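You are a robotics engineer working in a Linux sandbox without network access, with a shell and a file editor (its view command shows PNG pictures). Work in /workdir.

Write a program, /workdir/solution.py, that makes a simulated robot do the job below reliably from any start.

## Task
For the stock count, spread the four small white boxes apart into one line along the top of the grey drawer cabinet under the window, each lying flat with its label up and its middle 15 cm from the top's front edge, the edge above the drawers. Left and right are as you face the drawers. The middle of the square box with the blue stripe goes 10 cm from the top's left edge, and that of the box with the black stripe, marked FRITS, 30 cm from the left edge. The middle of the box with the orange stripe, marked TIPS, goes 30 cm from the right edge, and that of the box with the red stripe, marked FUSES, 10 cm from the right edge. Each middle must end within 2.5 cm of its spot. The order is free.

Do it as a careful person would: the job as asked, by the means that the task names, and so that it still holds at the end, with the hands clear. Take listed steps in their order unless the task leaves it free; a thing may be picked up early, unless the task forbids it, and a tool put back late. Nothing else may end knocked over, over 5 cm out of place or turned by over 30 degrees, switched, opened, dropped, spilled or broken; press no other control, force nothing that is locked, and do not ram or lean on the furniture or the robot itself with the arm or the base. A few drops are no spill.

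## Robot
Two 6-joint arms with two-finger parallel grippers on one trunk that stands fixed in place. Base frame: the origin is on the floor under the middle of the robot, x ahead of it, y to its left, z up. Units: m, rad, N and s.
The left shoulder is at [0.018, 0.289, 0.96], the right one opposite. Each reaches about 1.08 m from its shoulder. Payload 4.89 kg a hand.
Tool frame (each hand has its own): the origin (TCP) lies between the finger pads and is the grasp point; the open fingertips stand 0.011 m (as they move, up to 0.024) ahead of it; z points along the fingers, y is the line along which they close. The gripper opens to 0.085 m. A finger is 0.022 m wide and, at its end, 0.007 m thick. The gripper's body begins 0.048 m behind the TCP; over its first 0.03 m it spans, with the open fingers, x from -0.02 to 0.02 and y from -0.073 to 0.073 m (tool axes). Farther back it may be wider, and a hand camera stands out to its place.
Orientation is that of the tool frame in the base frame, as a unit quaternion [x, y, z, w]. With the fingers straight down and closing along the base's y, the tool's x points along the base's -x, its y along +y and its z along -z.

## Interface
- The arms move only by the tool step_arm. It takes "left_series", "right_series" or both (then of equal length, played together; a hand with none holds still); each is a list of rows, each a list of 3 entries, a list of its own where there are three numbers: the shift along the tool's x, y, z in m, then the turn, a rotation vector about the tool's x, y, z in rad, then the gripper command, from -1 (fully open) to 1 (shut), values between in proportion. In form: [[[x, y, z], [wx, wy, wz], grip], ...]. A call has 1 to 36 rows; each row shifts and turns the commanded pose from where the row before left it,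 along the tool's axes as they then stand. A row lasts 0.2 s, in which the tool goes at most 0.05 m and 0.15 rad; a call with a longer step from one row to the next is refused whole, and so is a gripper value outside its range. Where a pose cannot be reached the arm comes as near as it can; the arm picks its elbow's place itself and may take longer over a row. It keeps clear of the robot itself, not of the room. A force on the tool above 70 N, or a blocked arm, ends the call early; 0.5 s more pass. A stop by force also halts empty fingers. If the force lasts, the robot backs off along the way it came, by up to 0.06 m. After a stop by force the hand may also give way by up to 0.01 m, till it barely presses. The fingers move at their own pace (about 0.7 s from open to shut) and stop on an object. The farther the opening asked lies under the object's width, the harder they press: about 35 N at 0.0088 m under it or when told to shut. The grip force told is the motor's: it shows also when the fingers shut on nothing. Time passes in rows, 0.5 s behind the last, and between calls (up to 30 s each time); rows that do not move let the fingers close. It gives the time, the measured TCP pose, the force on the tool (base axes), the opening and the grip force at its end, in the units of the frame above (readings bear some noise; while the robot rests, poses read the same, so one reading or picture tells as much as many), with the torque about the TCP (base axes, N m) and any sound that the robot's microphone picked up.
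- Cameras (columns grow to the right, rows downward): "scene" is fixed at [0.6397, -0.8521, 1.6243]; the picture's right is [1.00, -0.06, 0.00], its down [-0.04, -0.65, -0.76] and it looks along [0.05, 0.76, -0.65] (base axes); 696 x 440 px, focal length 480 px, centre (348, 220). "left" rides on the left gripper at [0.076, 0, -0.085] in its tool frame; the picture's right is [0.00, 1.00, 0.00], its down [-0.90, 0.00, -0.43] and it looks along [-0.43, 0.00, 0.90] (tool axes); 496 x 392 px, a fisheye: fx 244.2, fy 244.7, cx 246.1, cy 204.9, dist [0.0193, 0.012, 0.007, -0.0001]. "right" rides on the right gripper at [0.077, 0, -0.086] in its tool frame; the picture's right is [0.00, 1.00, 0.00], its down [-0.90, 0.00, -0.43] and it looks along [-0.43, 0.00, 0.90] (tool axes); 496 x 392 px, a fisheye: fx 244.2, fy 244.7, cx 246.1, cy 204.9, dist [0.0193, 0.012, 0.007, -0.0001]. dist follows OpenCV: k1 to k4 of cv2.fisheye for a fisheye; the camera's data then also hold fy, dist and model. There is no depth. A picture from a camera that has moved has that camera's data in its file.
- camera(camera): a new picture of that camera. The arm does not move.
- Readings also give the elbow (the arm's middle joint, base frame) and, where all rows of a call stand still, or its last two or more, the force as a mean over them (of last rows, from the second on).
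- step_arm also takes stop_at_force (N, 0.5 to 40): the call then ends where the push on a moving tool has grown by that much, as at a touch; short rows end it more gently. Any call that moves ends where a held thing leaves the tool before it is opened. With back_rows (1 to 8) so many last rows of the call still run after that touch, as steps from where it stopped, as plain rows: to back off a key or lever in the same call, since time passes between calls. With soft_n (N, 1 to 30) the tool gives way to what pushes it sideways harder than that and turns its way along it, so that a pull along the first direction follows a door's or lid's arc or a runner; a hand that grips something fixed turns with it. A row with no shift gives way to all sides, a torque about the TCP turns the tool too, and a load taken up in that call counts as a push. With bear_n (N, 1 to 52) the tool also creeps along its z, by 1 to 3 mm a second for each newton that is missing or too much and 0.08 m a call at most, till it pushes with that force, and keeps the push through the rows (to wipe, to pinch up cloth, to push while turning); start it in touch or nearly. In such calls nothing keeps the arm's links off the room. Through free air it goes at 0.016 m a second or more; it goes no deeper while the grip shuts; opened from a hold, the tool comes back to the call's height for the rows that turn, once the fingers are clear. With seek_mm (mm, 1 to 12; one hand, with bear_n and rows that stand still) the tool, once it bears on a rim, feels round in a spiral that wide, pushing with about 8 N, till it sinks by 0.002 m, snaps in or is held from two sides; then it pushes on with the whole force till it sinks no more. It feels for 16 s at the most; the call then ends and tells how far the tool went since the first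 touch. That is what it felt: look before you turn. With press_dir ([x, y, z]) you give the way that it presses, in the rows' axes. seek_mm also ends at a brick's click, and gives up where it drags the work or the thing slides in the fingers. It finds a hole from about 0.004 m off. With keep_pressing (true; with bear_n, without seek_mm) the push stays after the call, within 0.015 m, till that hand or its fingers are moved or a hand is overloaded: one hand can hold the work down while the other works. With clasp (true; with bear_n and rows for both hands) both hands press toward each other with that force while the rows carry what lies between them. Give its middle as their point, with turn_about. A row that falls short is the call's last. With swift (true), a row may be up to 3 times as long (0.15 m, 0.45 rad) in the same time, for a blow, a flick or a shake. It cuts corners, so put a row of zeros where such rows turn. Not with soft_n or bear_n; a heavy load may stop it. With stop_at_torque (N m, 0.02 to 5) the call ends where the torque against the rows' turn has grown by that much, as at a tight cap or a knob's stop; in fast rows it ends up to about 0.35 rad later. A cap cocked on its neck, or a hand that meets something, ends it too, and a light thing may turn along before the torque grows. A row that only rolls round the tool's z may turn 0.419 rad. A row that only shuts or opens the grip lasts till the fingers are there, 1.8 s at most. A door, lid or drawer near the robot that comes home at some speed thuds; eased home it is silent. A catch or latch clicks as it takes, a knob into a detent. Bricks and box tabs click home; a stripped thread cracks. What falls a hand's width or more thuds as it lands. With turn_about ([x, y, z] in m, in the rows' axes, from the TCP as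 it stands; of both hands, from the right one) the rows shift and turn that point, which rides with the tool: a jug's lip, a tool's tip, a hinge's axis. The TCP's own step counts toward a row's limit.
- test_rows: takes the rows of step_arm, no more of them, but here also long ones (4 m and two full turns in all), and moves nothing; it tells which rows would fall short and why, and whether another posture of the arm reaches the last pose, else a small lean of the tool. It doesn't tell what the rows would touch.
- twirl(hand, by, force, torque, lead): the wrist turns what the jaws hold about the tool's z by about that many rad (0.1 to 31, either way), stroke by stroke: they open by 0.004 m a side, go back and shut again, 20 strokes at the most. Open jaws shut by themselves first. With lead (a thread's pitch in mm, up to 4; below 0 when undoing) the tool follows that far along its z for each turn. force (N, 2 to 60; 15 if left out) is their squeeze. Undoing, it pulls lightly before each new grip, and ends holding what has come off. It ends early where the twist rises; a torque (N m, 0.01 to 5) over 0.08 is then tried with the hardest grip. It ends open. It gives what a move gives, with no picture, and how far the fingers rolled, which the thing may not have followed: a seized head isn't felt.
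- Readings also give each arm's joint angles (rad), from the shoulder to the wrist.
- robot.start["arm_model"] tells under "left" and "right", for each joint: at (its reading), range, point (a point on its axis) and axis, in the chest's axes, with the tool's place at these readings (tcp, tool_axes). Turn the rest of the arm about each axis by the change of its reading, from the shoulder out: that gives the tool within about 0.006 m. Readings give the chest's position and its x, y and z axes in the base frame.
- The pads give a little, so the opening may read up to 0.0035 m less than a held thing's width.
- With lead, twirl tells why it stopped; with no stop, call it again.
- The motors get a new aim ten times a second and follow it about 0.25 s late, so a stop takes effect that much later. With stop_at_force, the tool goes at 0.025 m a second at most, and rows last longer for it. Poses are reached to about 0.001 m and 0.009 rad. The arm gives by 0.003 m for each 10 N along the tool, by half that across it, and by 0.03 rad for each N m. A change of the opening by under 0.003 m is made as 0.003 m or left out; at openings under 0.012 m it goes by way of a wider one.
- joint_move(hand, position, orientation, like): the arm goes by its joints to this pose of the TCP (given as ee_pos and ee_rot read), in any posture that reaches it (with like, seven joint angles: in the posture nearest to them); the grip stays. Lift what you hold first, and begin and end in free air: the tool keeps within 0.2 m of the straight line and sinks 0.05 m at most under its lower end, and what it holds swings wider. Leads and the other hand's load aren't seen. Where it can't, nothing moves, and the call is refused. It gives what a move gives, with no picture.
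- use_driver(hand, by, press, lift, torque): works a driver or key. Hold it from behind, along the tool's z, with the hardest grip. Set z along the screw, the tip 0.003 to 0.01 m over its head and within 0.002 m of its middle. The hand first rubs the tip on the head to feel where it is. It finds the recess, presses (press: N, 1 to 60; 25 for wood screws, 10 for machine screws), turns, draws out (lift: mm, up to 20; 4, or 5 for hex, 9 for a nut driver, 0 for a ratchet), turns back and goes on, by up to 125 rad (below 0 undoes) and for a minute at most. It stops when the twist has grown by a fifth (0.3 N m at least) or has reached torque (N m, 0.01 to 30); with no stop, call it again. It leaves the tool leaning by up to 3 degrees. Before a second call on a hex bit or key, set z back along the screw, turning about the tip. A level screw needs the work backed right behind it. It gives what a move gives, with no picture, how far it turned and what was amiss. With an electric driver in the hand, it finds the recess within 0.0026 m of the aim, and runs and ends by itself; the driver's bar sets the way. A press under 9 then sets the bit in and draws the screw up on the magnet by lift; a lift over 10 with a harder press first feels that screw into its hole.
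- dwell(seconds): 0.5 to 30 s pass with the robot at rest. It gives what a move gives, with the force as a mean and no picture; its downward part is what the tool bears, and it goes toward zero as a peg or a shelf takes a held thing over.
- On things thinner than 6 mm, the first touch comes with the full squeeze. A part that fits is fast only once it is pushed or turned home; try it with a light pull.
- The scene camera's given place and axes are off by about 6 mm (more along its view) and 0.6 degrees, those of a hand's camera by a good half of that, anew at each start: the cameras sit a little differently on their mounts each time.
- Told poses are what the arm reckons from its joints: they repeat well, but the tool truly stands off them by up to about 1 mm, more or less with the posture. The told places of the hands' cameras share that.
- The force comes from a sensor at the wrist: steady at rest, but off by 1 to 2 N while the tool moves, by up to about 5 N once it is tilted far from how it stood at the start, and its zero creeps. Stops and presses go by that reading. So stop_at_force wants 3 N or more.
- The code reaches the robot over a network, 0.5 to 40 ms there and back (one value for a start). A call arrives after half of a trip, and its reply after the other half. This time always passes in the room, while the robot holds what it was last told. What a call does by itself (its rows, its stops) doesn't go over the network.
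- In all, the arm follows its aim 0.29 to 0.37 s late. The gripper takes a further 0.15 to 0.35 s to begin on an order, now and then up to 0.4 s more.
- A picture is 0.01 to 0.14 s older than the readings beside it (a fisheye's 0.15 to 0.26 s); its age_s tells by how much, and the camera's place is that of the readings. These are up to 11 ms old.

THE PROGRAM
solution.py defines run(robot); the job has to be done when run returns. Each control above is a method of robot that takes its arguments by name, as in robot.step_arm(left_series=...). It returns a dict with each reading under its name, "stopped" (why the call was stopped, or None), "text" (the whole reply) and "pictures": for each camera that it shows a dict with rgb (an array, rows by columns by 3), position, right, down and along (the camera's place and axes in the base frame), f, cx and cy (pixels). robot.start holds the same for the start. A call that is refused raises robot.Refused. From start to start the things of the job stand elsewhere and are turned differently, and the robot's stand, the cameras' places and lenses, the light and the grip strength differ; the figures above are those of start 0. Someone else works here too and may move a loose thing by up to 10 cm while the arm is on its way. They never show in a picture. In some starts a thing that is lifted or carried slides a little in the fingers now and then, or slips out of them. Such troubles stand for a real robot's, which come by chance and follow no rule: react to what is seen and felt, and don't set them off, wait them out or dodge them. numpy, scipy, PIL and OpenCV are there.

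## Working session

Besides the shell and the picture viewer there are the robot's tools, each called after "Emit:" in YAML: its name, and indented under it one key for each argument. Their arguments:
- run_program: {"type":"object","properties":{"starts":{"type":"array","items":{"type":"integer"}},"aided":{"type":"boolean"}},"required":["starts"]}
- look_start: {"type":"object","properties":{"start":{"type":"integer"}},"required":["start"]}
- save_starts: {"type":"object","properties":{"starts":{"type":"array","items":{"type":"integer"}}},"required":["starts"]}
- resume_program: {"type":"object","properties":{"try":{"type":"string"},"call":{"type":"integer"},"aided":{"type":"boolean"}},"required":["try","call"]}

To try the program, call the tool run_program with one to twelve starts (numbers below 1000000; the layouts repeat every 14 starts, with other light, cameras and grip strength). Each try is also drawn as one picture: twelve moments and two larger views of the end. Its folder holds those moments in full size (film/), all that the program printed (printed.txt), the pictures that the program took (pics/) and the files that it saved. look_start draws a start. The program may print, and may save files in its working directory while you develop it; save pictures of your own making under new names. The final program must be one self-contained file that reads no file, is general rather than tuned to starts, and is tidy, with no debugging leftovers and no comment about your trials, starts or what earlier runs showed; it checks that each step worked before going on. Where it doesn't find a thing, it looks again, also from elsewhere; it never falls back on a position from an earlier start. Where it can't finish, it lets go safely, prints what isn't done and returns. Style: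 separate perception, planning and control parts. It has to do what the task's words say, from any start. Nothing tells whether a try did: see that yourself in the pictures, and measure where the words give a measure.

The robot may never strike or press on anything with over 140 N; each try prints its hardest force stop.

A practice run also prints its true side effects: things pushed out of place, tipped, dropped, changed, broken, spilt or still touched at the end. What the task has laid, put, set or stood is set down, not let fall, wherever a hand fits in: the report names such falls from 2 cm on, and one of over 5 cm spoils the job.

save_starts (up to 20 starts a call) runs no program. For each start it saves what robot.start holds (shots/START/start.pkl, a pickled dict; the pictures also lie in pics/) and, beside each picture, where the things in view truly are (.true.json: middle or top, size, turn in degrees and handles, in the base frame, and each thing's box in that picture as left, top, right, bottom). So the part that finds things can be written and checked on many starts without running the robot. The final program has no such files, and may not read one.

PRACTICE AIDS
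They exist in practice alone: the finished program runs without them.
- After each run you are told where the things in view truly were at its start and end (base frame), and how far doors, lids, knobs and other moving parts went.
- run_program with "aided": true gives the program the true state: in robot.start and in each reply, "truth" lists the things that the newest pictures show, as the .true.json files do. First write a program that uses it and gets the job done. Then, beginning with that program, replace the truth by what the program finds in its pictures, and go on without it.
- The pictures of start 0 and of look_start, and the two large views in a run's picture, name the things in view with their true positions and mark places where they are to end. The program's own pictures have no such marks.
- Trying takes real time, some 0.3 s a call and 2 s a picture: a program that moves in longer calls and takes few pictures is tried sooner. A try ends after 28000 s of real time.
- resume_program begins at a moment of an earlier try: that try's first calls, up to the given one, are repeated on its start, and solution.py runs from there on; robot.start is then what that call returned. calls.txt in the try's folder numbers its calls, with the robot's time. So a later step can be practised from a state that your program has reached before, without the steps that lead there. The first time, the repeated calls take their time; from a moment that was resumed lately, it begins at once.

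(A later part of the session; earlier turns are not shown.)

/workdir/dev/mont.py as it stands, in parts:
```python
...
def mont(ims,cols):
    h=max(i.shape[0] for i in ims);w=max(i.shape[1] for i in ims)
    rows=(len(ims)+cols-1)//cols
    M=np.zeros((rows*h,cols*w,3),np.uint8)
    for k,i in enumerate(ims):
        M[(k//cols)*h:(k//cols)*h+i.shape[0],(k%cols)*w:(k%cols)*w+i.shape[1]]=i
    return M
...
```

```bash
cd /workdir; python3 -c "
import pickle,json,numpy as np
for s in range(20):
    d=pickle.load(open(f'shots/{s}/start.pkl','rb'))
    t=json.load(open(f'shots/{s}/pics/000_scene.true.json'))['things']
    c=d['pictures']['scene']
    print(s,d['left_ee_pos'],d['right_ee_pos'],d['chest position'],c['position'],c['f'],d['pictures']['left']['f'])
    for x in t: 
        print('    ',x['name'],x.get('centre',x.get('top')),x.get('size') if 'box' not in x['name'] else '',x.get('yaw'),x.get('tilt') or '', x if 'size' not in x else '')
"
```

```text
0 [0.4479, 0.1548, 1.2287] [0.4697, -0.3059, 1.2114] [0.0002, 0.0, 0.96] [ 0.6397 -0.8521  1.6243] 479.9 244.2
     membrane box [0.871, -0.165, 0.945]  -180.0  
     archive cabinet top [0.816, -0.1, 0.93] [0.74, 0.34] -90.0  
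     fuses box [0.841, -0.054, 0.942]  -80.0  
     frits box [0.756, -0.155, 0.942]  -180.0  
     tips box [0.736, -0.072, 0.942]  -126.0  
1 [0.5343, 0.1699, 1.1735] [0.5345, -0.1693, 1.171] [-0.0001, -0.0, 0.9598] [ 0.6546 -0.5456  1.8213] 437.9 244.2
     membrane box [0.843, -0.062, 0.945]  152.0  
     archive cabinet top [0.816, 0.0, 0.93] [0.74, 0.34] -90.0  
     fuses box [0.87, 0.051, 0.942]  120.0  
     frits box [0.738, -0.04, 0.942]  180.0  
     tips box [0.738, 0.04, 0.942]  180.0  
     archive jul drawer [0.722, -0.197, 0.829] None None  {'name': 'archive jul drawer', 'centre': [0.722, -0.197, 0.829], 'handles': [[0.572, -0.197, 0.841]], 'moves': 'slides', 'axis': [-1.0, 0.0, 0.0], 'now': 0.0, 'shut_open': [0.0, 0.3], 'box': [301, 238, 322, 423]}
     archive jan drawer [0.723, 0.197, 0.829] None None  {'name': 'archive jan drawer', 'centre': [0.723, 0.197, 0.829], 'handles': [[0.572, 0.197, 0.841]], 'moves': 'slides', 'axis': [-1.0, 0.0, 0.0], 'now': 0.0, 'shut_open': [0.0, 0.3], 'box': [305, 121, 321, 241]}
2 [0.5177, 0.2148, 1.2065] [0.5163, -0.2199, 1.1961] [0.0001, -0.0001, 0.9599] [ 0.6716 -0.6439  1.7943] 444.6 244.2
     membrane box [0.915, -0.116, 0.945]  153.0  
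     archive cabinet top [0.866, -0.05, 0.93] [0.74, 0.34] -90.0  
     fuses box [0.918, 0.004, 0.942]  -94.0  
     frits box [0.795, -0.098, 0.942]  108.0  
     tips box [0.826, -0.01, 0.942]  180.0  
     archive jul drawer [0.772, -0.247, 0.829] None None  {'name': 'archive jul drawer', 'centre': [0.772, -0.247, 0.829], 'handles': [[0.622, -0.247, 0.841]], 'moves': 'slides', 'axis': [-1.0, 0.0, 0.0], 'now': 0.0, 'shut_open': [0.0, 0.3], 'box': [297, 248, 328, 435]}
3 [0.5178, 0.2162, 1.2189] [0.5201, -0.2092, 1.1903] [-0.0001, -0.0, 0.9599] [ 0.923  -0.8516  1.5303] 539.4 244.2
     membrane box [0.912, -0.112, 0.945]  -9.0  
     archive cabinet top [0.866, -0.05, 0.93] [0.74, 0.34] -90.0  
     fuses box [0.929, -0.003, 0.942]  74.0  
     frits box [0.794, -0.09, 0.942]  180.0  
     tips box [0.794, -0.01, 0.942]  180.0  
     archive jul drawer [0.772, -0.247, 0.829] None None  {'name': 'archive jul drawer', 'centre': [0.772, -0.247, 0.829], 'handles': [[0.622, -0.247, 0.841]], 'moves': 'slides', 'axis': [-1.0, 0.0, 0.0], 'now': 0.0, 'shut_open': [0.0, 0.3], 'box': [227, 246, 319, 440]}
4 [0.5327, 0.174, 1.14] [0.5835, -0.312, 1.1422] [0.0001, -0.0001, 0.9599] [ 0.5294 -0.5783  1.8023] 447.5 244.2
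     membrane box [0.921, -0.081, 0.945]  180.0  
     archive cabinet top [0.866, -0.05, 0.93] [0.74, 0.34] -90.0  
     fuses box [0.921, 0.019, 0.942]  180.0  
     frits box [0.797, -0.085, 0.942]  -164.0  
     tips box [0.806, 0.009, 0.942]  180.0  
     archive jul drawer [0.772, -0.247, 0.829] None None  {'name': 'archive jul drawer', 'centre': [0.772, -0.247, 0.829], 'handles': [[0.622, -0.247, 0.841]], 'moves': 'slides', 'axis': [-1.0, 0.0, 0.0], 'now': 0.0, 'shut_open': [0.0, 0.3], 'box': [335, 293, 392, 422]}
     archive jan drawer [0.773, 0.147, 0.829] None None  {'name': 'archive jan drawer', 'centre': [0.773, 0.147, 0.829], 'handles': [[0.622, 0.147, 0.841]], 'moves': 'slides', 'axis': [-1.0, 0.0, 0.0], 'now': 0.0, 'shut_open': [0.0, 0.3], 'box': [265, 132, 291, 184]}
5 [0.5108, 0.2307, 1.1886] [0.5065, -0.2418, 1.1569] [-0.0, -0.0, 0.9601] [ 0.7412 -0.8205  1.6091] 489.1 244.2
     membrane box [0.929, -0.086, 0.945]  -23.0  
     archive cabinet top [0.866, -0.05, 0.93] [0.74, 0.34] -90.0  
     fuses box [0.906, 0.0, 0.942]  180.0  
     frits box [0.791, -0.09, 0.942]  180.0  
     tips box [0.81, -0.01, 0.942]  166.0  
     archive jul drawer [0.772, -0.247, 0.829] None None  {'name': 'archive jul drawer', 'centre': [0.772, -0.247, 0.829], 'handles': [[0.622, -0.247, 0.841]], 'moves': 'slides', 'axis': [-1.0, 0.0, 0.0], 'now': 0.0, 'shut_open': [0.0, 0.3], 'box': [302, 247, 336, 440]}
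6 [0.4616, 0.1089, 1.208] [0.4998, -0.2531, 1.2247] [-0.0001, 0.0002, 0.9599] [ 0.9807 -0.5957  1.8319] 505.5 244.2
     membrane box [0.859, -0.145, 0.945]  173.0  
     archive cabinet top [0.816, -0.1, 0.93] [0.74, 0.34] -90.0  
     fuses box [0.876, -0.051, 0.942]  -16.0  
     frits box [0.756, -0.156, 0.942]  180.0  
     tips box [0.762, -0.059, 0.942]  37.0  
7 [0.4958, 0.2613, 1.1746] [0.5205, -0.2076, 1.1977] [-0.0, 0.0, 0.96] [ 0.8289 -0.7113  1.6653] 492.6 244.2
     membrane box [0.885, -0.045, 0.945]  -157.0  
     archive cabinet top [0.816, 0.0, 0.93] [0.74, 0.34] -90.0  
     fuses box [0.871, 0.063, 0.942]  180.0  
     frits box [0.756, -0.046, 0.942]  117.0  
     tips box [0.771, 0.052, 0.942]  -139.0  
     archive jan drawer [0.723, 0.197, 0.829] None None  {'name': 'archive jan drawer', 'centre': [0.723, 0.197, 0.829], 'handles': [[0.572, 0.197, 0.841]], 'moves': 'slides', 'axis': [-1.0, 0.0, 0.0], 'now': 0.0, 'shut_open': [0.0, 0.3], 'box': [321, 138, 363, 239]}
     archive jul drawer [0.722, -0.197, 0.829] None None  {'name': 'archive jul drawer', 'centre': [0.722, -0.197, 0.829], 'handles': [[0.572, -0.197, 0.841]], 'moves': 'slides', 'axis': [-1.0, 0.0, 0.0], 'now': 0.0, 'shut_open': [0.0, 0.3], 'box': [255, 238, 325, 440]}
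8 [0.4952, 0.2628, 1.2241] [0.5241, -0.199, 1.1469] [-0.0001, 0.0001, 0.9599] [ 0.8897 -0.7866  1.541 ] 533.0 244.2
     membrane box [0.862, -0.064, 0.945]  7.0  
     archive cabinet top [0.816, 0.0, 0.93] [0.74, 0.34] -90.0  
     fuses box [0.891, 0.037, 0.942]  118.0  
     frits box [0.756, -0.04, 0.942]  180.0  
     tips box [0.756, 0.04, 0.942]  180.0  
     archive jul drawer [0.722, -0.197, 0.829] None None  {'name': 'archive jul drawer', 'centre': [0.722, -0.197, 0.829], 'handles': [[0.572, -0.197, 0.841]], 'moves': 'slides', 'axis': [-1.0, 0.0, 0.0], 'now': 0.0, 'shut_open': [0.0, 0.3], 'box': [225, 246, 322, 440]}
9 [0.4939, 0.2648, 1.2236] [0.513, -0.2262, 1.1845] [0.0001, -0.0001, 0.96] [0.7047 0.7389 1.6352] 479.0 244.2
     membrane box [0.871, -0.05, 0.945]  180.0  
     archive cabinet top [0.816, 0.0, 0.93] [0.74, 0.34] -90.0  
     fuses box [0.871, 0.05, 0.942]  180.0  
     frits box [0.765, -0.048, 0.942]  -82.0  
     tips box [0.756, 0.04, 0.942]  180.0  
     archive jul drawer [0.722, -0.197, 0.829] None None  {'name': 'archive jul drawer', 'centre': [0.722, -0.197, 0.829], 'handles': [[0.572, -0.197, 0.841]], 'moves': 'slides', 'axis': [-1.0, 0.0, 0.0], 'now': 0.0, 'shut_open': [0.0, 0.3], 'box': [394, 145, 414, 246]}
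10 [0.5237, 0.2002, 1.1936] [0.4281, -0.203, 1.2387] [-0.0001, -0.0001, 0.96] [0.6348 0.5824 1.778 ] 512.7 244.2
     membrane box [0.877, -0.113, 0.945]  -129.0  
     archive cabinet top [0.816, -0.05, 0.93] [0.74, 0.34] -90.0  
     fuses box [0.844, 0.01, 0.942]  150.0  
     frits box [0.738, -0.09, 0.942]  180.0  
     tips box [0.738, -0.01, 0.942]  180.0  
     archive jan drawer [0.723, 0.147, 0.829] None None  {'name': 'archive jan drawer', 'centre': [0.723, 0.147, 0.829], 'handles': [[0.572, 0.147, 0.841]], 'moves': 'slides', 'axis': [-1.0, 0.0, 0.0], 'now': 0.0, 'shut_open': [0.0, 0.3], 'box': [405, 274, 442, 440]}
11 [0.5543, 0.2293, 1.1891] [0.5236, -0.1991, 1.142] [0.0, 0.0002, 0.96] [ 0.9187 -0.7593  1.5726] 534.9 244.2
     membrane box [0.878, -0.043, 0.945]  -14.0  
     archive cabinet top [0.816, 0.0, 0.93] [0.74, 0.34] -90.0  
     fuses box [0.871, 0.068, 0.942]  180.0  
     frits box [0.756, -0.022, 0.942]  180.0  
     tips box [0.756, 0.058, 0.942]  180.0  
     archive jul drawer [0.722, -0.197, 0.829] None None  {'name': 'archive jul drawer', 'centre': [0.722, -0.197, 0.829], 'handles': [[0.572, -0.197, 0.841]], 'moves': 'slides', 'axis': [-1.0, 0.0, 0.0], 'now': 0.0, 'shut_open': [0.0, 0.3], 'box': [225, 242, 328, 440]}
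     archive jan drawer [0.723, 0.197, 0.829] None None  {'name': 'archive jan drawer', 'centre': [0.723, 0.197, 0.829], 'handles': [[0.572, 0.197, 0.841]], 'moves': 'slides', 'axis': [-1.0, 0.0, 0.0], 'now': 0.0, 'shut_open': [0.0, 0.3], 'box': [325, 149, 384, 243]}
12 [0.5138, 0.2241, 1.2187] [0.5234, -0.2004, 1.1856] [0.0, -0.0001, 0.9599] [0.8443 0.6985 1.6745] 563.4 244.2
     membrane box [0.87, -0.056, 0.945]  -89.0  
     archive cabinet top [0.816, 0.0, 0.93] [0.74, 0.34] -90.0  
     fuses box [0.872, 0.043, 0.942]  -25.0  
     frits box [0.739, -0.04, 0.942]  180.0  
     tips box [0.739, 0.04, 0.942]  180.0  
     archive jul drawer [0.722, -0.197, 0.829] None None  {'name': 'archive jul drawer', 'centre': [0.722, -0.197, 0.829], 'handles': [[0.572, -0.197, 0.841]], 'moves': 'slides', 'axis': [-1.0, 0.0, 0.0], 'now': 0.0, 'shut_open': [0.0, 0.3], 'box': [315, 145, 371, 260]}
     archive jan drawer [0.723, 0.197, 0.829] None None  {'name': 'archive jan drawer', 'centre': [0.723, 0.197, 0.829], 'handles': [[0.572, 0.197, 0.841]], 'moves': 'slides', 'axis': [-1.0, 0.0, 0.0], 'now': 0.0, 'shut_open': [0.0, 0.3], 'box': [366, 259, 456, 440]}
13 [0.3792, 0.0816, 1.239] [0.6224, -0.2939, 1.1433] [0.0001, 0.0001, 0.9602] [0.6192 1.0396 1.7141] 604.4 244.2
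     membrane box [0.856, -0.15, 0.945]  180.0  
     archive cabinet top [0.816, -0.1, 0.93] [0.74, 0.34] -90.0  
     fuses box [0.875, -0.058, 0.942]  95.0  
     frits box [0.758, -0.156, 0.942]  158.0  
     tips box [0.741, -0.06, 0.942]  180.0  
     archive jul drawer [0.722, -0.297, 0.829] None None  {'name': 'archive jul drawer', 'centre': [0.722, -0.297, 0.829], 'handles': [[0.572, -0.297, 0.841]], 'moves': 'slides', 'axis': [-1.0, 0.0, 0.0], 'now': 0.0, 'shut_open': [0.0, 0.3], 'box': [414, 187, 436, 301]}
14 [0.4561, 0.1298, 1.2149] [0.5777, -0.3786, 1.1648] [-0.0001, 0.0001, 0.9599] [0.6666 0.4911 1.8055] 467.2 244.2
     membrane box [0.871, -0.165, 0.945]  180.0  
     archive cabinet top [0.816, -0.1, 0.93] [0.74, 0.34] -90.0  
     fuses box [0.841, -0.054, 0.942]  -80.0  
     frits box [0.756, -0.155, 0.942]  180.0  
     tips box [0.736, -0.072, 0.942]  -126.0  
     archive jul drawer [0.722, -0.297, 0.829] None None  {'name': 'archive jul drawer', 'centre': [0.722, -0.297, 0.829], 'handles': [[0.572, -0.297, 0.841]], 'moves': 'slides', 'axis': [-1.0, 0.0, 0.0], 'now': 0.0, 'shut_open': [0.0, 0.3], 'box': [390, 125, 407, 243]}
15 [0.5123, 0.2261, 1.183] [0.5035, -0.2466, 1.201] [-0.0001, -0.0, 0.9602] [0.7623 0.71   1.6695] 448.9 244.2
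     membrane box [0.843, -0.062, 0.945]  152.0  
     archive cabinet top [0.816, 0.0, 0.93] [0.74, 0.34] -90.0  
     fuses box [0.87, 0.051, 0.942]  120.0  
     frits box [0.738, -0.04, 0.942]  180.0  
     tips box [0.738, 0.04, 0.942]  180.0  
     archive jan drawer [0.723, 0.197, 0.829] None None  {'name': 'archive jan drawer', 'centre': [0.723, 0.197, 0.829], 'handles': [[0.572, 0.197, 0.841]], 'moves': 'slides', 'axis': [-1.0, 0.0, 0.0], 'now': 0.0, 'shut_open': [0.0, 0.3], 'box': [386, 229, 426, 424]}
     archive jul drawer [0.722, -0.197, 0.829] None None  {'name': 'archive jul drawer', 'centre': [0.722, -0.197, 0.829], 'handles': [[0.572, -0.197, 0.841]], 'moves': 'slides', 'axis': [-1.0, 0.0, 0.0], 'now': 0.0, 'shut_open': [0.0, 0.3], 'box': [368, 132, 393, 229]}
16 [0.5289, 0.1844, 1.1552] [0.4765, -0.2951, 1.2376] [0.0002, 0.0, 0.9601] [ 1.0442 -0.8441  2.0625] 604.4 244.2
     membrane box [0.915, -0.116, 0.945]  153.0  
     archive cabinet top [0.866, -0.05, 0.93] [0.74, 0.34] -90.0  
     fuses box [0.918, 0.004, 0.942]  -94.0  
     frits box [0.795, -0.098, 0.942]  108.0  
     tips box [0.826, -0.01, 0.942]  -180.0  
     archive jan drawer [0.772, 0.147, 0.829] None None  {'name': 'archive jan drawer', 'centre': [0.772, 0.147, 0.829], 'handles': [[0.622, 0.147, 0.841]], 'moves': 'slides', 'axis': [-1.0, 0.0, 0.0], 'now': 0.0, 'shut_open': [0.0, 0.3], 'box': [327, 132, 388, 237]}
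17 [0.4409, 0.1746, 1.2441] [0.4857, -0.2802, 1.1476] [-0.0001, 0.0, 0.9599] [0.8321 0.6354 1.7386] 430.4 244.2
     membrane box [0.912, -0.112, 0.945]  -9.0  
     archive cabinet top [0.866, -0.05, 0.93] [0.74, 0.34] -90.0  
     fuses box [0.929, -0.003, 0.942]  74.0  
     frits box [0.794, -0.09, 0.942]  -180.0  
     tips box [0.794, -0.01, 0.942]  -180.0  
     archive jul drawer [0.772, -0.247, 0.829] None None  {'name': 'archive jul drawer', 'centre': [0.772, -0.247, 0.829], 'handles': [[0.622, -0.247, 0.841]], 'moves': 'slides', 'axis': [-1.0, 0.0, 0.0], 'now': 0.0, 'shut_open': [0.0, 0.3], 'box': [311, 117, 348, 213]}
18 [0.5052, 0.2421, 1.1923] [0.5819, -0.3428, 1.1659] [0.0, -0.0001, 0.9599] [0.6848 0.7153 1.6098] 517.5 244.2
     membrane box [0.921, -0.081, 0.945]  180.0  
     archive cabinet top [0.866, -0.05, 0.93] [0.74, 0.34] -90.0  
     fuses box [0.921, 0.019, 0.942]  180.0  
     frits box [0.797, -0.085, 0.942]  -164.0  
     tips box [0.806, 0.009, 0.942]  180.0  
     archive jul drawer [0.772, -0.247, 0.829] None None  {'name': 'archive jul drawer', 'centre': [0.772, -0.247, 0.829], 'handles': [[0.622, -0.247, 0.841]], 'moves': 'slides', 'axis': [-1.0, 0.0, 0.0], 'now': 0.0, 'shut_open': [0.0, 0.3], 'box': [401, 151, 425, 281]}
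19 [0.5943, 0.2451, 1.1641] [0.4906, -0.2725, 1.2436] [0.0, 0.0, 0.9599] [ 0.8127 -0.9688  1.9859] 604.4 244.2
     membrane box [0.929, -0.086, 0.945]  -23.0  
     archive cabinet top [0.866, -0.05, 0.93] [0.74, 0.34] -90.0  
     fuses box [0.906, 0.0, 0.942]  180.0  
     frits box [0.791, -0.09, 0.942]  180.0  
     tips box [0.81, -0.01, 0.942]  166.0  
     archive jan drawer [0.773, 0.147, 0.829] None None  {'name': 'archive jan drawer', 'centre': [0.773, 0.147, 0.829], 'handles': [[0.622, 0.147, 0.841]], 'moves': 'slides', 'axis': [-1.0, 0.0, 0.0], 'now': 0.0, 'shut_open': [0.0, 0.3], 'box': [317, 132, 345, 239]}
```

```bash
cd /workdir; python3 -c "
import pickle,numpy as np,cv2
from dev.mont import mont
ims=[]
for s,(x0,y0,w,h) in [(3,(80,0,200,180)),(9,(440,90,200,180)),(12,(420,60,200,180)),(6,(320,200,160,144)),(12,(180,200,160,144)),(11,(350,180,160,144))]:
    d=pickle.load(open(f'shots/{s}/start.pkl','rb'))
    im=d['pictures']['scene']['rgb'][y0:y0+h,x0:x0+w,::-1]
    if len(ims)<3: im=(255*(im/255.)**0.6).astype(np.uint8)
    ims.append(cv2.resize(im,(600,540),interpolation=cv2.INTER_CUBIC))
cv2.imwrite('dev/a.png',mont(ims,3))
"; python3 -c "import cv2,scipy,numpy;print(cv2.__version__,scipy.__version__,numpy.__version__)"; python3 -c "import matplotlib"
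```

```text
4.12.0 1.16.1 2.3.5Traceback (most recent call last):
  File "<string>", line 1, in <module>
    import matplotlib
ModuleNotFoundError: No module named 'matplotlib'
```

View /workdir/dev/a.png

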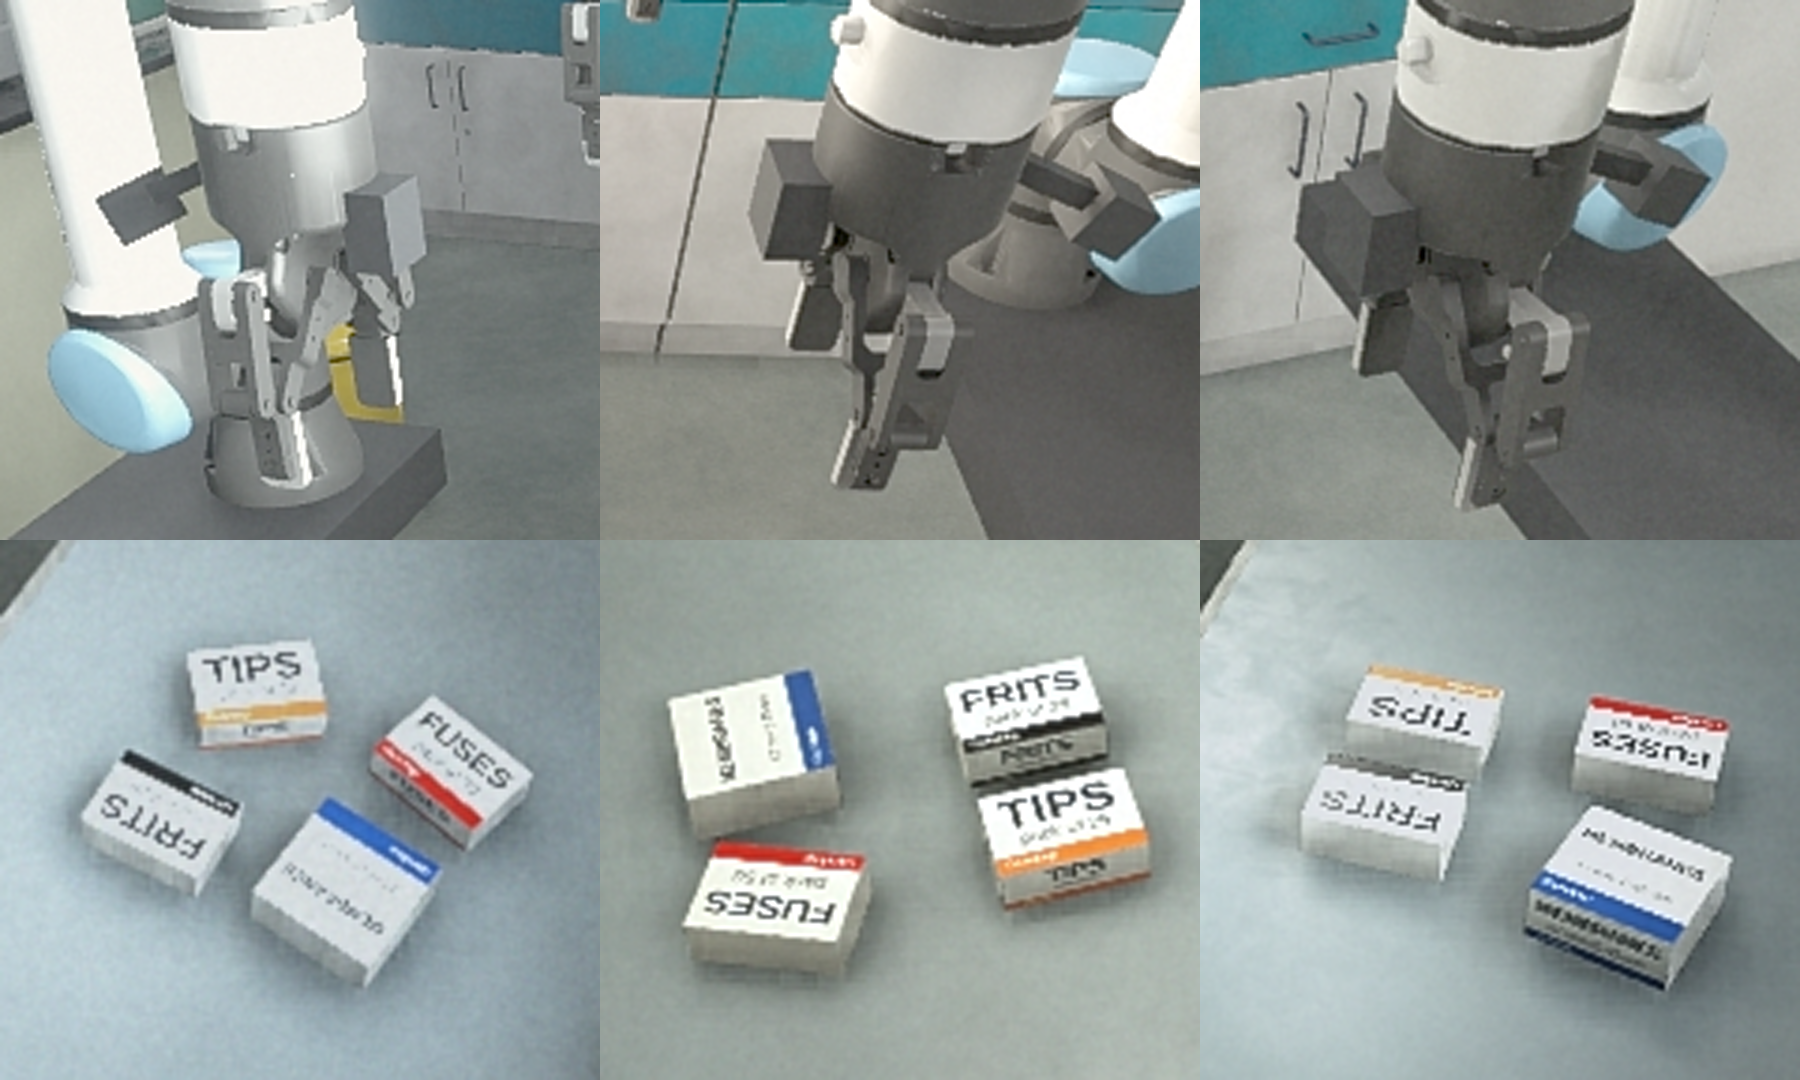

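```bash
cd /workdir; cat > dev/kin.py <<'E'
import numpy as np,pickle
from scipy.spatial.transform import Rotation as Rot
def rotv(axis,a):
    K=np.array([[0,-axis[2],axis[1]],[axis[2],0,-axis[0]],[-axis[1],axis[0],0]])
    return np.eye(3)+np.sin(a)*K+(1-np.cos(a))*K@K
class Arm:
    def __init__(s,start,side):
        m=start['arm_model'][side]
        s.j=[0,1,3,4,5,6]
        s.at=np.array(m['at'])[s.j]; s.rng=np.array(m['range'])[s.j]
        s.pt=np.array(m['point'])[s.j]+start['chest position']; s.ax=np.array(m['axis'])[s.j]
        s.ax/=np.linalg.norm(s.ax,axis=1)[:,None]
        s.tcp=np.array(m['tcp'])+start['chest position']; s.R=np.array(m['tool_axes']).T
    def fk(s,q):
        R=np.eye(3);t=np.zeros(3);P=[];A=[]
        for p,a,d in zip(s.pt,s.ax,q-s.at):
            P.append(R@p+t);A.append(R@a)
            r=rotv(a,d); t=t+R@(p-r@p); R=R@r
        return R@s.tcp+t,R@s.R,np.array(P),np.array(A)
    def ik(s,p,R,q):
        q=q.copy()
        for i in range(60):
            p0,R0,P,A=s.fk(q)
            e=np.r_[p-p0,0.3*Rot.from_matrix(R@R0.T).as_rotvec()]
            if np.linalg.norm(e)<2e-4: return q
            J=np.vstack([np.cross(A,p0-P).T,0.3*A.T])
            dq=J.T@np.linalg.solve(J@J.T+1e-4*np.eye(6),e)
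            q+=dq*min(1,0.4/np.abs(dq).max())
            q[2]=max(q[2],0.05)
        return None
def tool(yaw,lean):
    return Rot.from_euler('z',yaw).as_matrix()@Rot.from_euler('y',-lean).as_matrix()@np.diag([-1.,1,-1])
if __name__=='__main__':
    st=pickle.load(open('shots/0/start.pkl','rb'))
    for side in ['left','right']:
        a=Arm(st,side)
        for p in [(0.93,0,0.96),(0.87,-0.165,0.96),(0.915,-0.116,0.96),(0.756,0.2,0.96),(0.806,0.25,0.96),(0.756,0.3,0.96),(0.806,-0.35,0.96),(0.756,-0.4,.96),(0.756,0,.96),(1.0,0,.96)]:
            out=[]
            for lean in [0,15,25,35]:
                r=[]
                for yaw in [-45,0,45]:
                    q=a.ik(np.array(p),tool(np.radians(yaw),np.radians(lean)),a.at)
                    r.append('  - ' if q is None else '%.2f'%q[2])
                out.append(' '.join(r))
            print(side,p,' | '.join(out))
E
python3 dev/kin.py
```

```text
left (0.93, 0, 0.96)   -    -    -  |   -    -    -  | 0.53 0.48   -  | 0.79 0.74   - 
left (0.87, -0.165, 0.96)   -    -    -  |   -    -    -  | 0.08   -    -  | 0.59 0.30   - 
left (0.915, -0.116, 0.96)   -    -    -  |   -    -    -  |   -    -    -  | 0.49 0.21   - 
left (0.756, 0.2, 0.96) 1.25 1.25 1.25 | 1.48 1.50 1.38 | 1.62 1.64 1.45 | 1.74 1.76 1.52
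left (0.806, 0.25, 0.96) 1.10 1.10 1.10 | 1.35 1.38 1.26 | 1.49 1.53 1.36 | 1.60 1.66 1.43
left (0.756, 0.3, 0.96) 1.34 1.34 1.34 | 1.55 1.59 1.49 | 1.67 1.73 1.58 | 1.78 1.85 1.66
left (0.806, -0.35, 0.96)   -    -    -  |   -    -    -  |   -    -    -  |   -    -    - 
left (0.756, -0.4, 0.96)   -    -    -  |   -    -    -  |   -    -    -  |   -    -    - 
left (0.756, 0, 0.96) 0.86 0.86 0.86 | 1.19 1.16 0.96 | 1.36 1.31 1.01 | 1.50 1.43 1.06
left (1.0, 0, 0.96)   -    -    -  |   -    -    -  |   -    -    -  |   -    -    - 
right (0.93, 0, 0.96)   -    -    -  |   -    -    -  |   -  0.48 0.53 |   -  0.74 0.79
right (0.87, -0.165, 0.96) 0.63 0.63 0.63 | 0.85 1.02 1.00 | 0.96 1.21 1.18 | 1.05 1.35 1.32
right (0.915, -0.116, 0.96)   -    -    -  | 0.37 0.69 0.66 | 0.56 0.93 0.91 | 0.69 1.09 1.08
right (0.756, 0.2, 0.96)   -    -    -  |   -  0.32 0.51 |   -  0.64 0.82 |   -  0.82 1.02
right (0.806, 0.25, 0.96)   -    -    -  |   -    -    -  |   -    -    -  |   -    -  0.57
right (0.756, 0.3, 0.96)   -    -    -  |   -    -    -  |   -    -    -  |   -    -  0.58
right (0.806, -0.35, 0.96) 1.17 1.17 1.17 | 1.35 1.45 1.38 | 1.46 1.60 1.51 | 1.54 1.72 1.62
right (0.756, -0.4, 0.96) 1.38 1.38 1.38 | 1.55 1.63 1.56 | 1.65 1.77 1.67 | 1.74 1.89 1.76
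right (0.756, 0, 0.96) 0.86 0.86 0.86 | 0.96 1.16 1.19 | 1.01 1.31 1.36 | 1.06 1.43 1.50
right (1.0, 0, 0.96)   -    -    -  |   -    -    -  |   -    -    -  |   -    -    - 
```

```bash
cd /workdir; cat > solution.py <<'E'
import numpy as np,pickle,time
from scipy.spatial.transform import Rotation as Rot
def tool(yaw,lean):
    return Rot.from_euler('z',np.radians(yaw)).as_matrix()@Rot.from_euler('y',-np.radians(lean)).as_matrix()@np.diag([-1.,1,-1])
def run(robot):
    st=dict(robot.start); log=[]
    top=[t for t in robot.start['truth'] if 'top' in t][0]['top']
    print(robot.start['truth'])
    def move(h,p,R,g=-1):
        p0=np.array(st[h+'_ee_pos']);R0=Rot.from_quat(st[h+'_ee_rot']).as_matrix()
        w=Rot.from_matrix(R0.T@R).as_rotvec(); d=np.array(p)-p0
        n=int(max(np.linalg.norm(d)/0.04,np.linalg.norm(w)/0.13))+1
        rows=[]
        for i in range(n):
            Ri=R0@Rot.from_rotvec(w*i/n).as_matrix()
            rows.append([list(Ri.T@d/n),list(w/n),g])
        t=time.time()
        r=robot.step_arm(**{h+'_series':rows}); st.update(r)
        print(h,p,r['text'],list(r['pictures']),time.time()-t)
        log.append(r)
    def cam(c):
        r=robot.camera(camera=c); log.append(r); print(r.keys(), r['text'])
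    x,y,z=top
    move('right',[x-0.1,y-0.3,1.15],tool(0,0)); cam('right')
    move('left',[x-0.1,y+0.3,1.15],tool(0,0)); cam('left'); cam('scene')
    move('right',[x-0.03,y-0.02,1.15],tool(20,0)); cam('right')
    move('right',[x+0.0,y-0.02,1.08],tool(20,0)); cam('right')
    move('right',[x+0.05,y-0.06,1.03],tool(0,25)); cam('right');cam('scene')
    move('right',[x+0.05,y-0.06,1.03],tool(0,25),0); cam('right')
    move('right',[x+0.05,y-0.06,1.03],tool(0,25),1); cam('right')
    move('right',[x-0.05,y-0.25,1.1],tool(0,0),-1); cam('right');cam('scene')
    pickle.dump(log,open('log.pkl','wb'))
E
```

```text
(no output)
```

Emit:
run_program:
  starts: [0]
  aided: true

```text
start 0: the program ran to its end; ended at 15 s after 19 calls; force stops 0; side effects: none; picture: runs/002_start0/film.png
truly, at the start (base frame, m): membrane box middle [0.871, -0.165, 0.945], turned -180.0 degrees; archive cabinet top top [0.816, -0.1, 0.93], turned -90.0 degrees; fuses box middle [0.841, -0.054, 0.942], turned -80.0 degrees; frits box middle [0.756, -0.155, 0.942], turned -180.0 degrees; tips box middle [0.736, -0.072, 0.942], turned -126.0 degrees
truly, at the end (base frame, m): membrane box middle [0.871, -0.165, 0.945], turned -180.0 degrees; archive cabinet top top [0.816, -0.1, 0.93], turned -90.0 degrees; fuses box middle [0.841, -0.054, 0.942], turned -80.0 degrees; frits box middle [0.756, -0.155, 0.942], turned -180.0 degrees; tips box middle [0.736, -0.072, 0.942], turned -126.0 degrees; archive jul drawer middle [0.722, -0.297, 0.829], slid to 0.0 (shut 0.0, open 0.3); archive jan drawer middle [0.722, 0.097, 0.829], slid to 0.0 (shut 0.0, open 0.3); archive aug drawer middle [0.722, -0.297, 0.691], slid to 0.0 (shut 0.0, open 0.3)
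truly, parts that move: archive jul drawer slides from 0 (shut) to 300 (open) mm: 0 at the start, 0 to 0 on the way, 0 at the end; archive jan drawer slides from 0 (shut) to 300 (open) mm: 0 at the start, 0 to 0 on the way, 0 at the end; archive aug drawer slides from 0 (shut) to 300 (open) mm: 0 at the start, 0 to 0 on the way, 0 at the end; archive feb drawer slides from 0 (shut) to 300 (open) mm: 0 at the start, 0 to 0 on the way, 0 at the end
, 0.977, 1.44, 1.571, 0.129]
left_elbow: [0.248, 0.3889, 1.3399]
right_ee_pos: [0.8668, -0.1594, 1.0298]
right_ee_rot: [0.001, 0.976, -0.002, 0.217]
right_wrist_force: [1.0, -0.9, -1.3]
right_moment: [0.1, 0.01, -0.01]
right_grip_width: 0.0427
right_gripper_force: 0.0
right_joint angles: [0.176, 0.674, 0.0, 1.115, 2.22, 1.648, 0.159]
right_elbow: [0.32, -0.3671, 1.2919]
right joints allow a turn about the tool's z of: [2.793, -3.142]
chest position: [0.0002, 0.0, 0.96]
chest axes: [[1.0, 0.0, 0.0], [0.0, 1.0, 0.0], [0.0, 0.0, 1.0]] [] 1.4396655559539795
dict_keys(['stopped', 'text', 'taken', 'truth', 'pictures']) taken
right [0.866, -0.16, 1.03] time: 12.7
left_ee_pos: [0.7155, 0.1996, 1.149]
left_ee_rot: [0.0, 1.0, 0.0, 0.0]
left_wrist_force: [0.2, -0.1, 0.0]
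left_moment: [0.02, 0.04, 0.01]
left_grip_width: 0.0851
left_gripper_force: 0.1
left_joint angles: [0.129, 0.464, 0.0, 0.976, 1.44, 1.571, 0.129]
left_elbow: [0.248, 0.3889, 1.3399]
right_ee_pos: [0.8655, -0.1601, 1.0297]
right_ee_rot: [0.001, 0.976, -0.002, 0.217]
right_wrist_force: [0.8, -0.8, -1.4]
right_moment: [0.09, 0.01, -0.01]
right_grip_width: 0.0
right_gripper_force: 28.4
right_joint angles: [0.176, 0.67, 0.0, 1.121, 2.224, 1.648, 0.159]
right_elbow: [0.3191, -0.3671, 1.293]
right joints allow a turn about the tool's z of: [2.793, -3.142]
chest position: [0.0002, 0.0, 0.96]
chest axes: [[1.0, 0.0, 0.0], [0.0, 1.0, 0.0], [0.0, 0.0, 1.0]] [] 1.6461656093597412
dict_keys(['stopped', 'text', 'taken', 'truth', 'pictures']) taken
right [0.7659999999999999, -0.35, 1.1] time: 14.6
left_ee_pos: [0.7156, 0.1995, 1.1489]
left_ee_rot: [0.0, 1.0, 0.0, 0.0]
left_wrist_force: [-0.2, 0.0, -0.2]
left_moment: [0.0, -0.04, 0.0]
left_grip_width: 0.0851
left_gripper_force: 0.1
left_joint angles: [0.129, 0.464, 0.0, 0.977, 1.44, 1.571, 0.129]
left_elbow: [0.2479, 0.3879, 1.34]
right_ee_pos: [0.7676, -0.3501, 1.1009]
right_ee_rot: [-0.003, 1.0, 0.002, -0.001]
right_wrist_force: [-0.4, 0.2, -0.1]
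right_moment: [-0.05, -0.04, 0.0]
right_grip_width: 0.0847
right_gripper_force: 0.0
right_joint angles: [-0.093, 0.508, 0.0, 1.031, 1.538, 1.567, -0.098]
right_elbow: [0.2669, -0.4318, 1.331]
right joints allow a turn about the tool's z of: [3.142, -2.967]
chest position: [0.0003, 0.0, 0.96]
chest axes: [[1.0, -0.0001, -0.0001], [0.0001, 1.0, 0.0], [0.0001, 0.0, 1.0]] [] 2.1507833003997803
dict_keys(['stopped', 'text', 'taken', 'truth', 'pictures']) taken
dict_keys(['stopped', 'text', 'taken', 'truth', 'pictures']) taken
```

```bash
cd /workdir; ls runs/002_start0 runs/002_start0/pics; cat runs/002_start0/calls.txt | cut -c1-150; python3 -c "
import pickle,numpy as np,cv2
from dev.mont import mont
log=pickle.load(open('runs/002_start0/log.pkl','rb'))
ims=[p['rgb'][:,:,::-1] for r in log for k,p in r['pictures'].items() if k!='scene']
cv2.imwrite('dev/a.png',mont(ims,3))
ims=[p['rgb'][:,:,::-1] for r in log for k,p in r['pictures'].items() if k=='scene']
cv2.imwrite('dev/b.png',mont(ims,2))
print([list(r['pictures']) for r in log])
"
```

```text
runs/002_start0:
calls.txt
film
film.png
log.pkl
pics
printed.txt
solution.py

runs/002_start0/pics:
000_left.json
000_left.png
000_right.json
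000_right.png
000_scene.json
000_scene.png
002_right.json
002_right.png
004_left.json
004_left.png
005_scene.json
005_scene.png
007_right.json
007_right.png
009_right.json
009_right.png
012_right.json
012_right.png
013_scene.json
013_scene.png
015_right.json
015_right.png
017_right.json
017_right.png
019_right.json
019_right.png
020_scene.json
020_scene.png
1 2.1 s step_arm
2 2.1 s camera
3 4.4 s step_arm
4 4.4 s camera
5 4.5 s camera
6 6.8 s step_arm
7 6.8 s camera
8 7.9 s step_arm
9 7.9 s camera
10 9.6 s step_arm
11 9.6 s camera
12 9.7 s camera
13 11.2 s step_arm
14 11.2 s camera
15 12.7 s step_arm
16 12.8 s camera
17 14.6 s step_arm
18 14.7 s camera
19 14.7 s camera
[[], ['right'], [], ['left'], ['scene'], [], ['right'], [], ['right'], [], ['right'], ['scene'], [], ['right'], [], ['right'], [], ['right'], ['scene']]
```

View /workdir/dev/a.png

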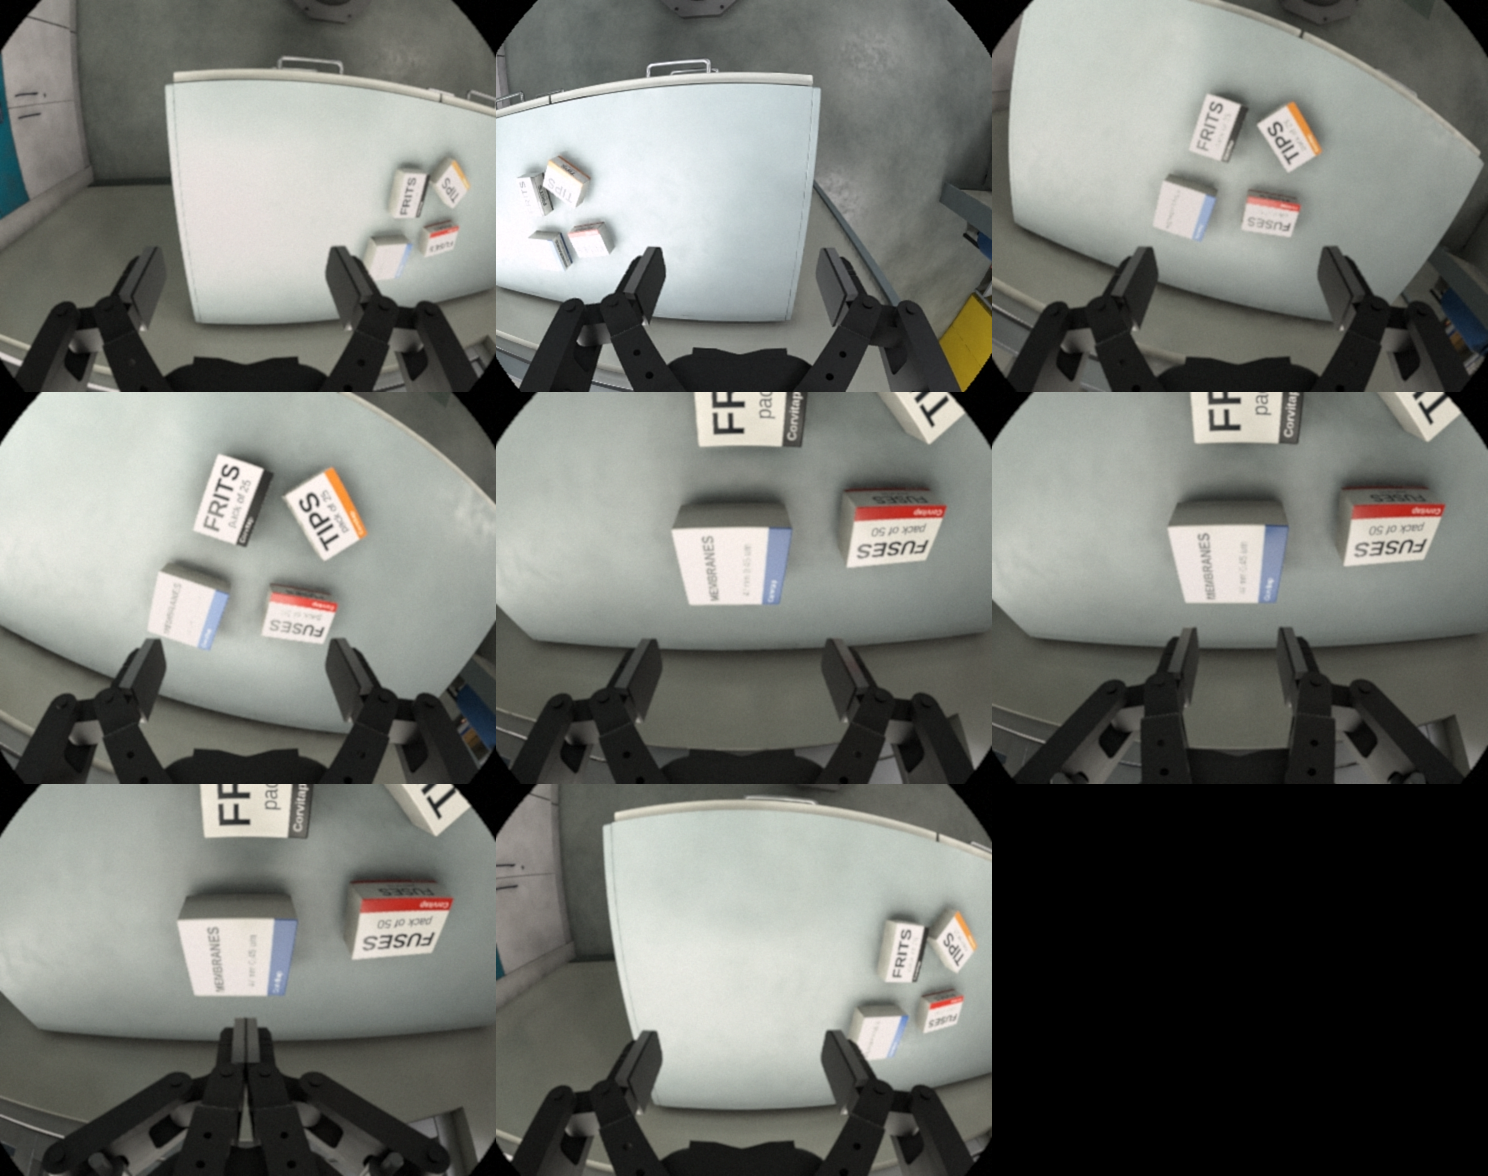

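View /workdir/dev/b.png

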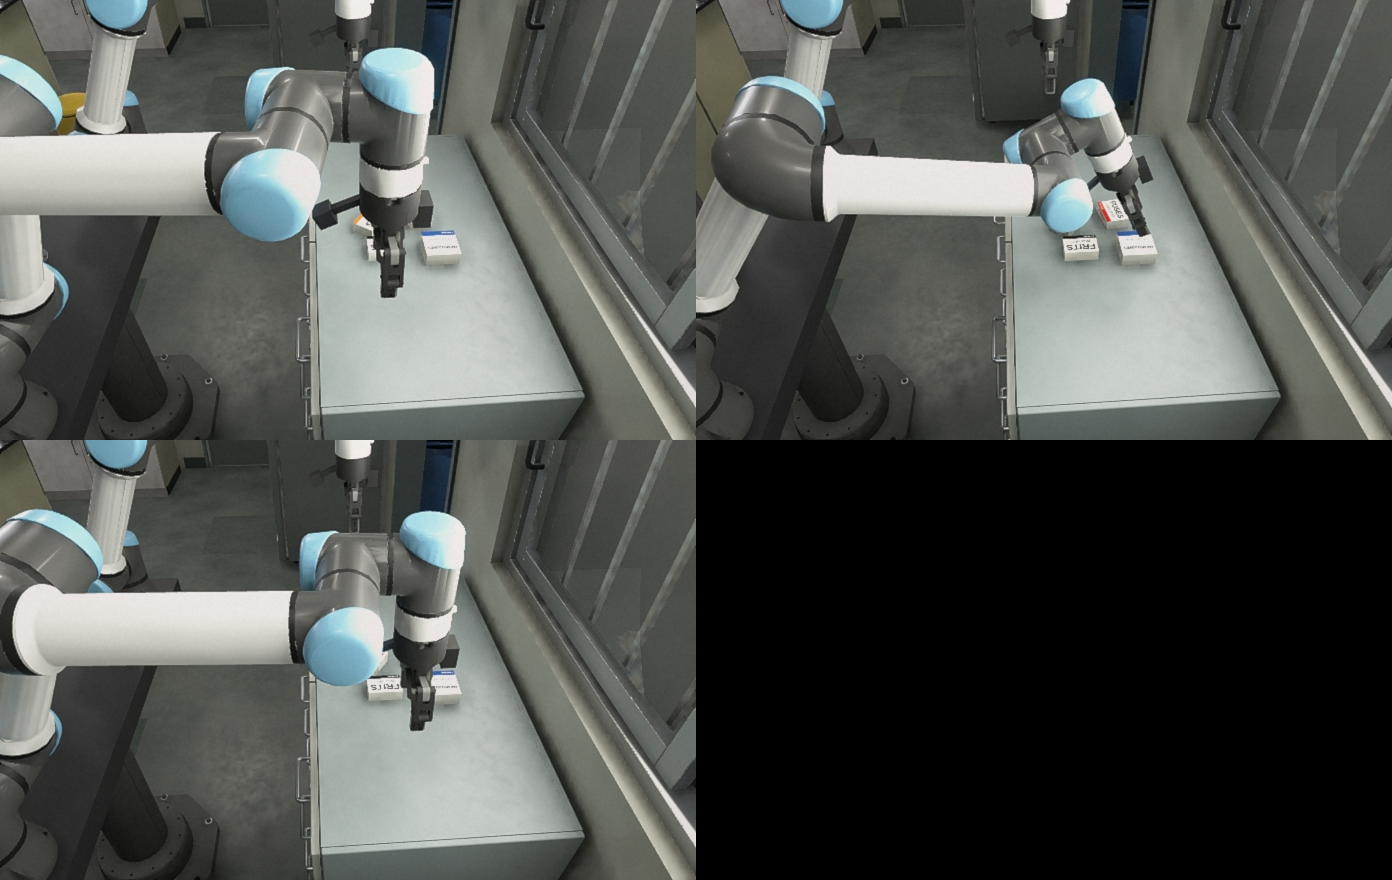

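```bash
cd /workdir; cat > dev/geo.py <<'E'
import numpy as np,cv2
def project(c,P):
    d=np.asarray(P)-c['position']
    x=d@c['right'];y=d@c['down'];z=d@c['along']
    if c.get('model')=='fisheye':
        r=np.hypot(x,y)+1e-12;t=np.arctan2(r,z);k=c['dist']
        td=t*(1+k[0]*t**2+k[1]*t**4+k[2]*t**6+k[3]*t**8)
        return np.stack([c['f']*td*x/r+c['cx'],c['fy']*td*y/r+c['cy']],-1)
    return np.stack([c['f']*x/z+c['cx'],c['f']*y/z+c['cy']],-1)
def rect(c,x0,x1,y0,y1,z,res):
    X,Y=np.meshgrid(np.arange(x1,x0,-res),np.arange(y1,y0,-res),indexing='ij')
    uv=project(c,np.stack([X,Y,np.full_like(X,z)],-1)).astype(np.float32)
    return cv2.remap(c['rgb'],uv[...,0],uv[...,1],cv2.INTER_CUBIC)
E
python3 -c "
import pickle,numpy as np,cv2
from dev.mont import mont
from dev.geo import *
log=pickle.load(open('runs/002_start0/log.pkl','rb'))
P=[p for r in log for k,p in r['pictures'].items() if k!='scene']
P.append(pickle.load(open('shots/0/start.pkl','rb'))['pictures']['scene'])
ims=[]
for i in [0,1,2,8]:
    im=rect(P[i],0.55,1.1,-0.55,0.35,0.93,0.001)[:,:,::-1].copy()
    for x in (0.606,1.026):
        for y in np.arange(-0.5,0.31,0.05): cv2.circle(im,(int(round((0.35-y)*1000)),int(round((1.1-x)*1000))),1,(0,0,255),-1)
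    for y in (-0.5,0.3):
        for x in np.arange(0.606,1.03,0.03): cv2.circle(im,(int(round((0.35-y)*1000)),int(round((1.1-x)*1000))),1,(0,0,255),-1)
    ims.append(im)
cv2.imwrite('dev/a.png',mont(ims,2))
"
```

```text
(no output)
```

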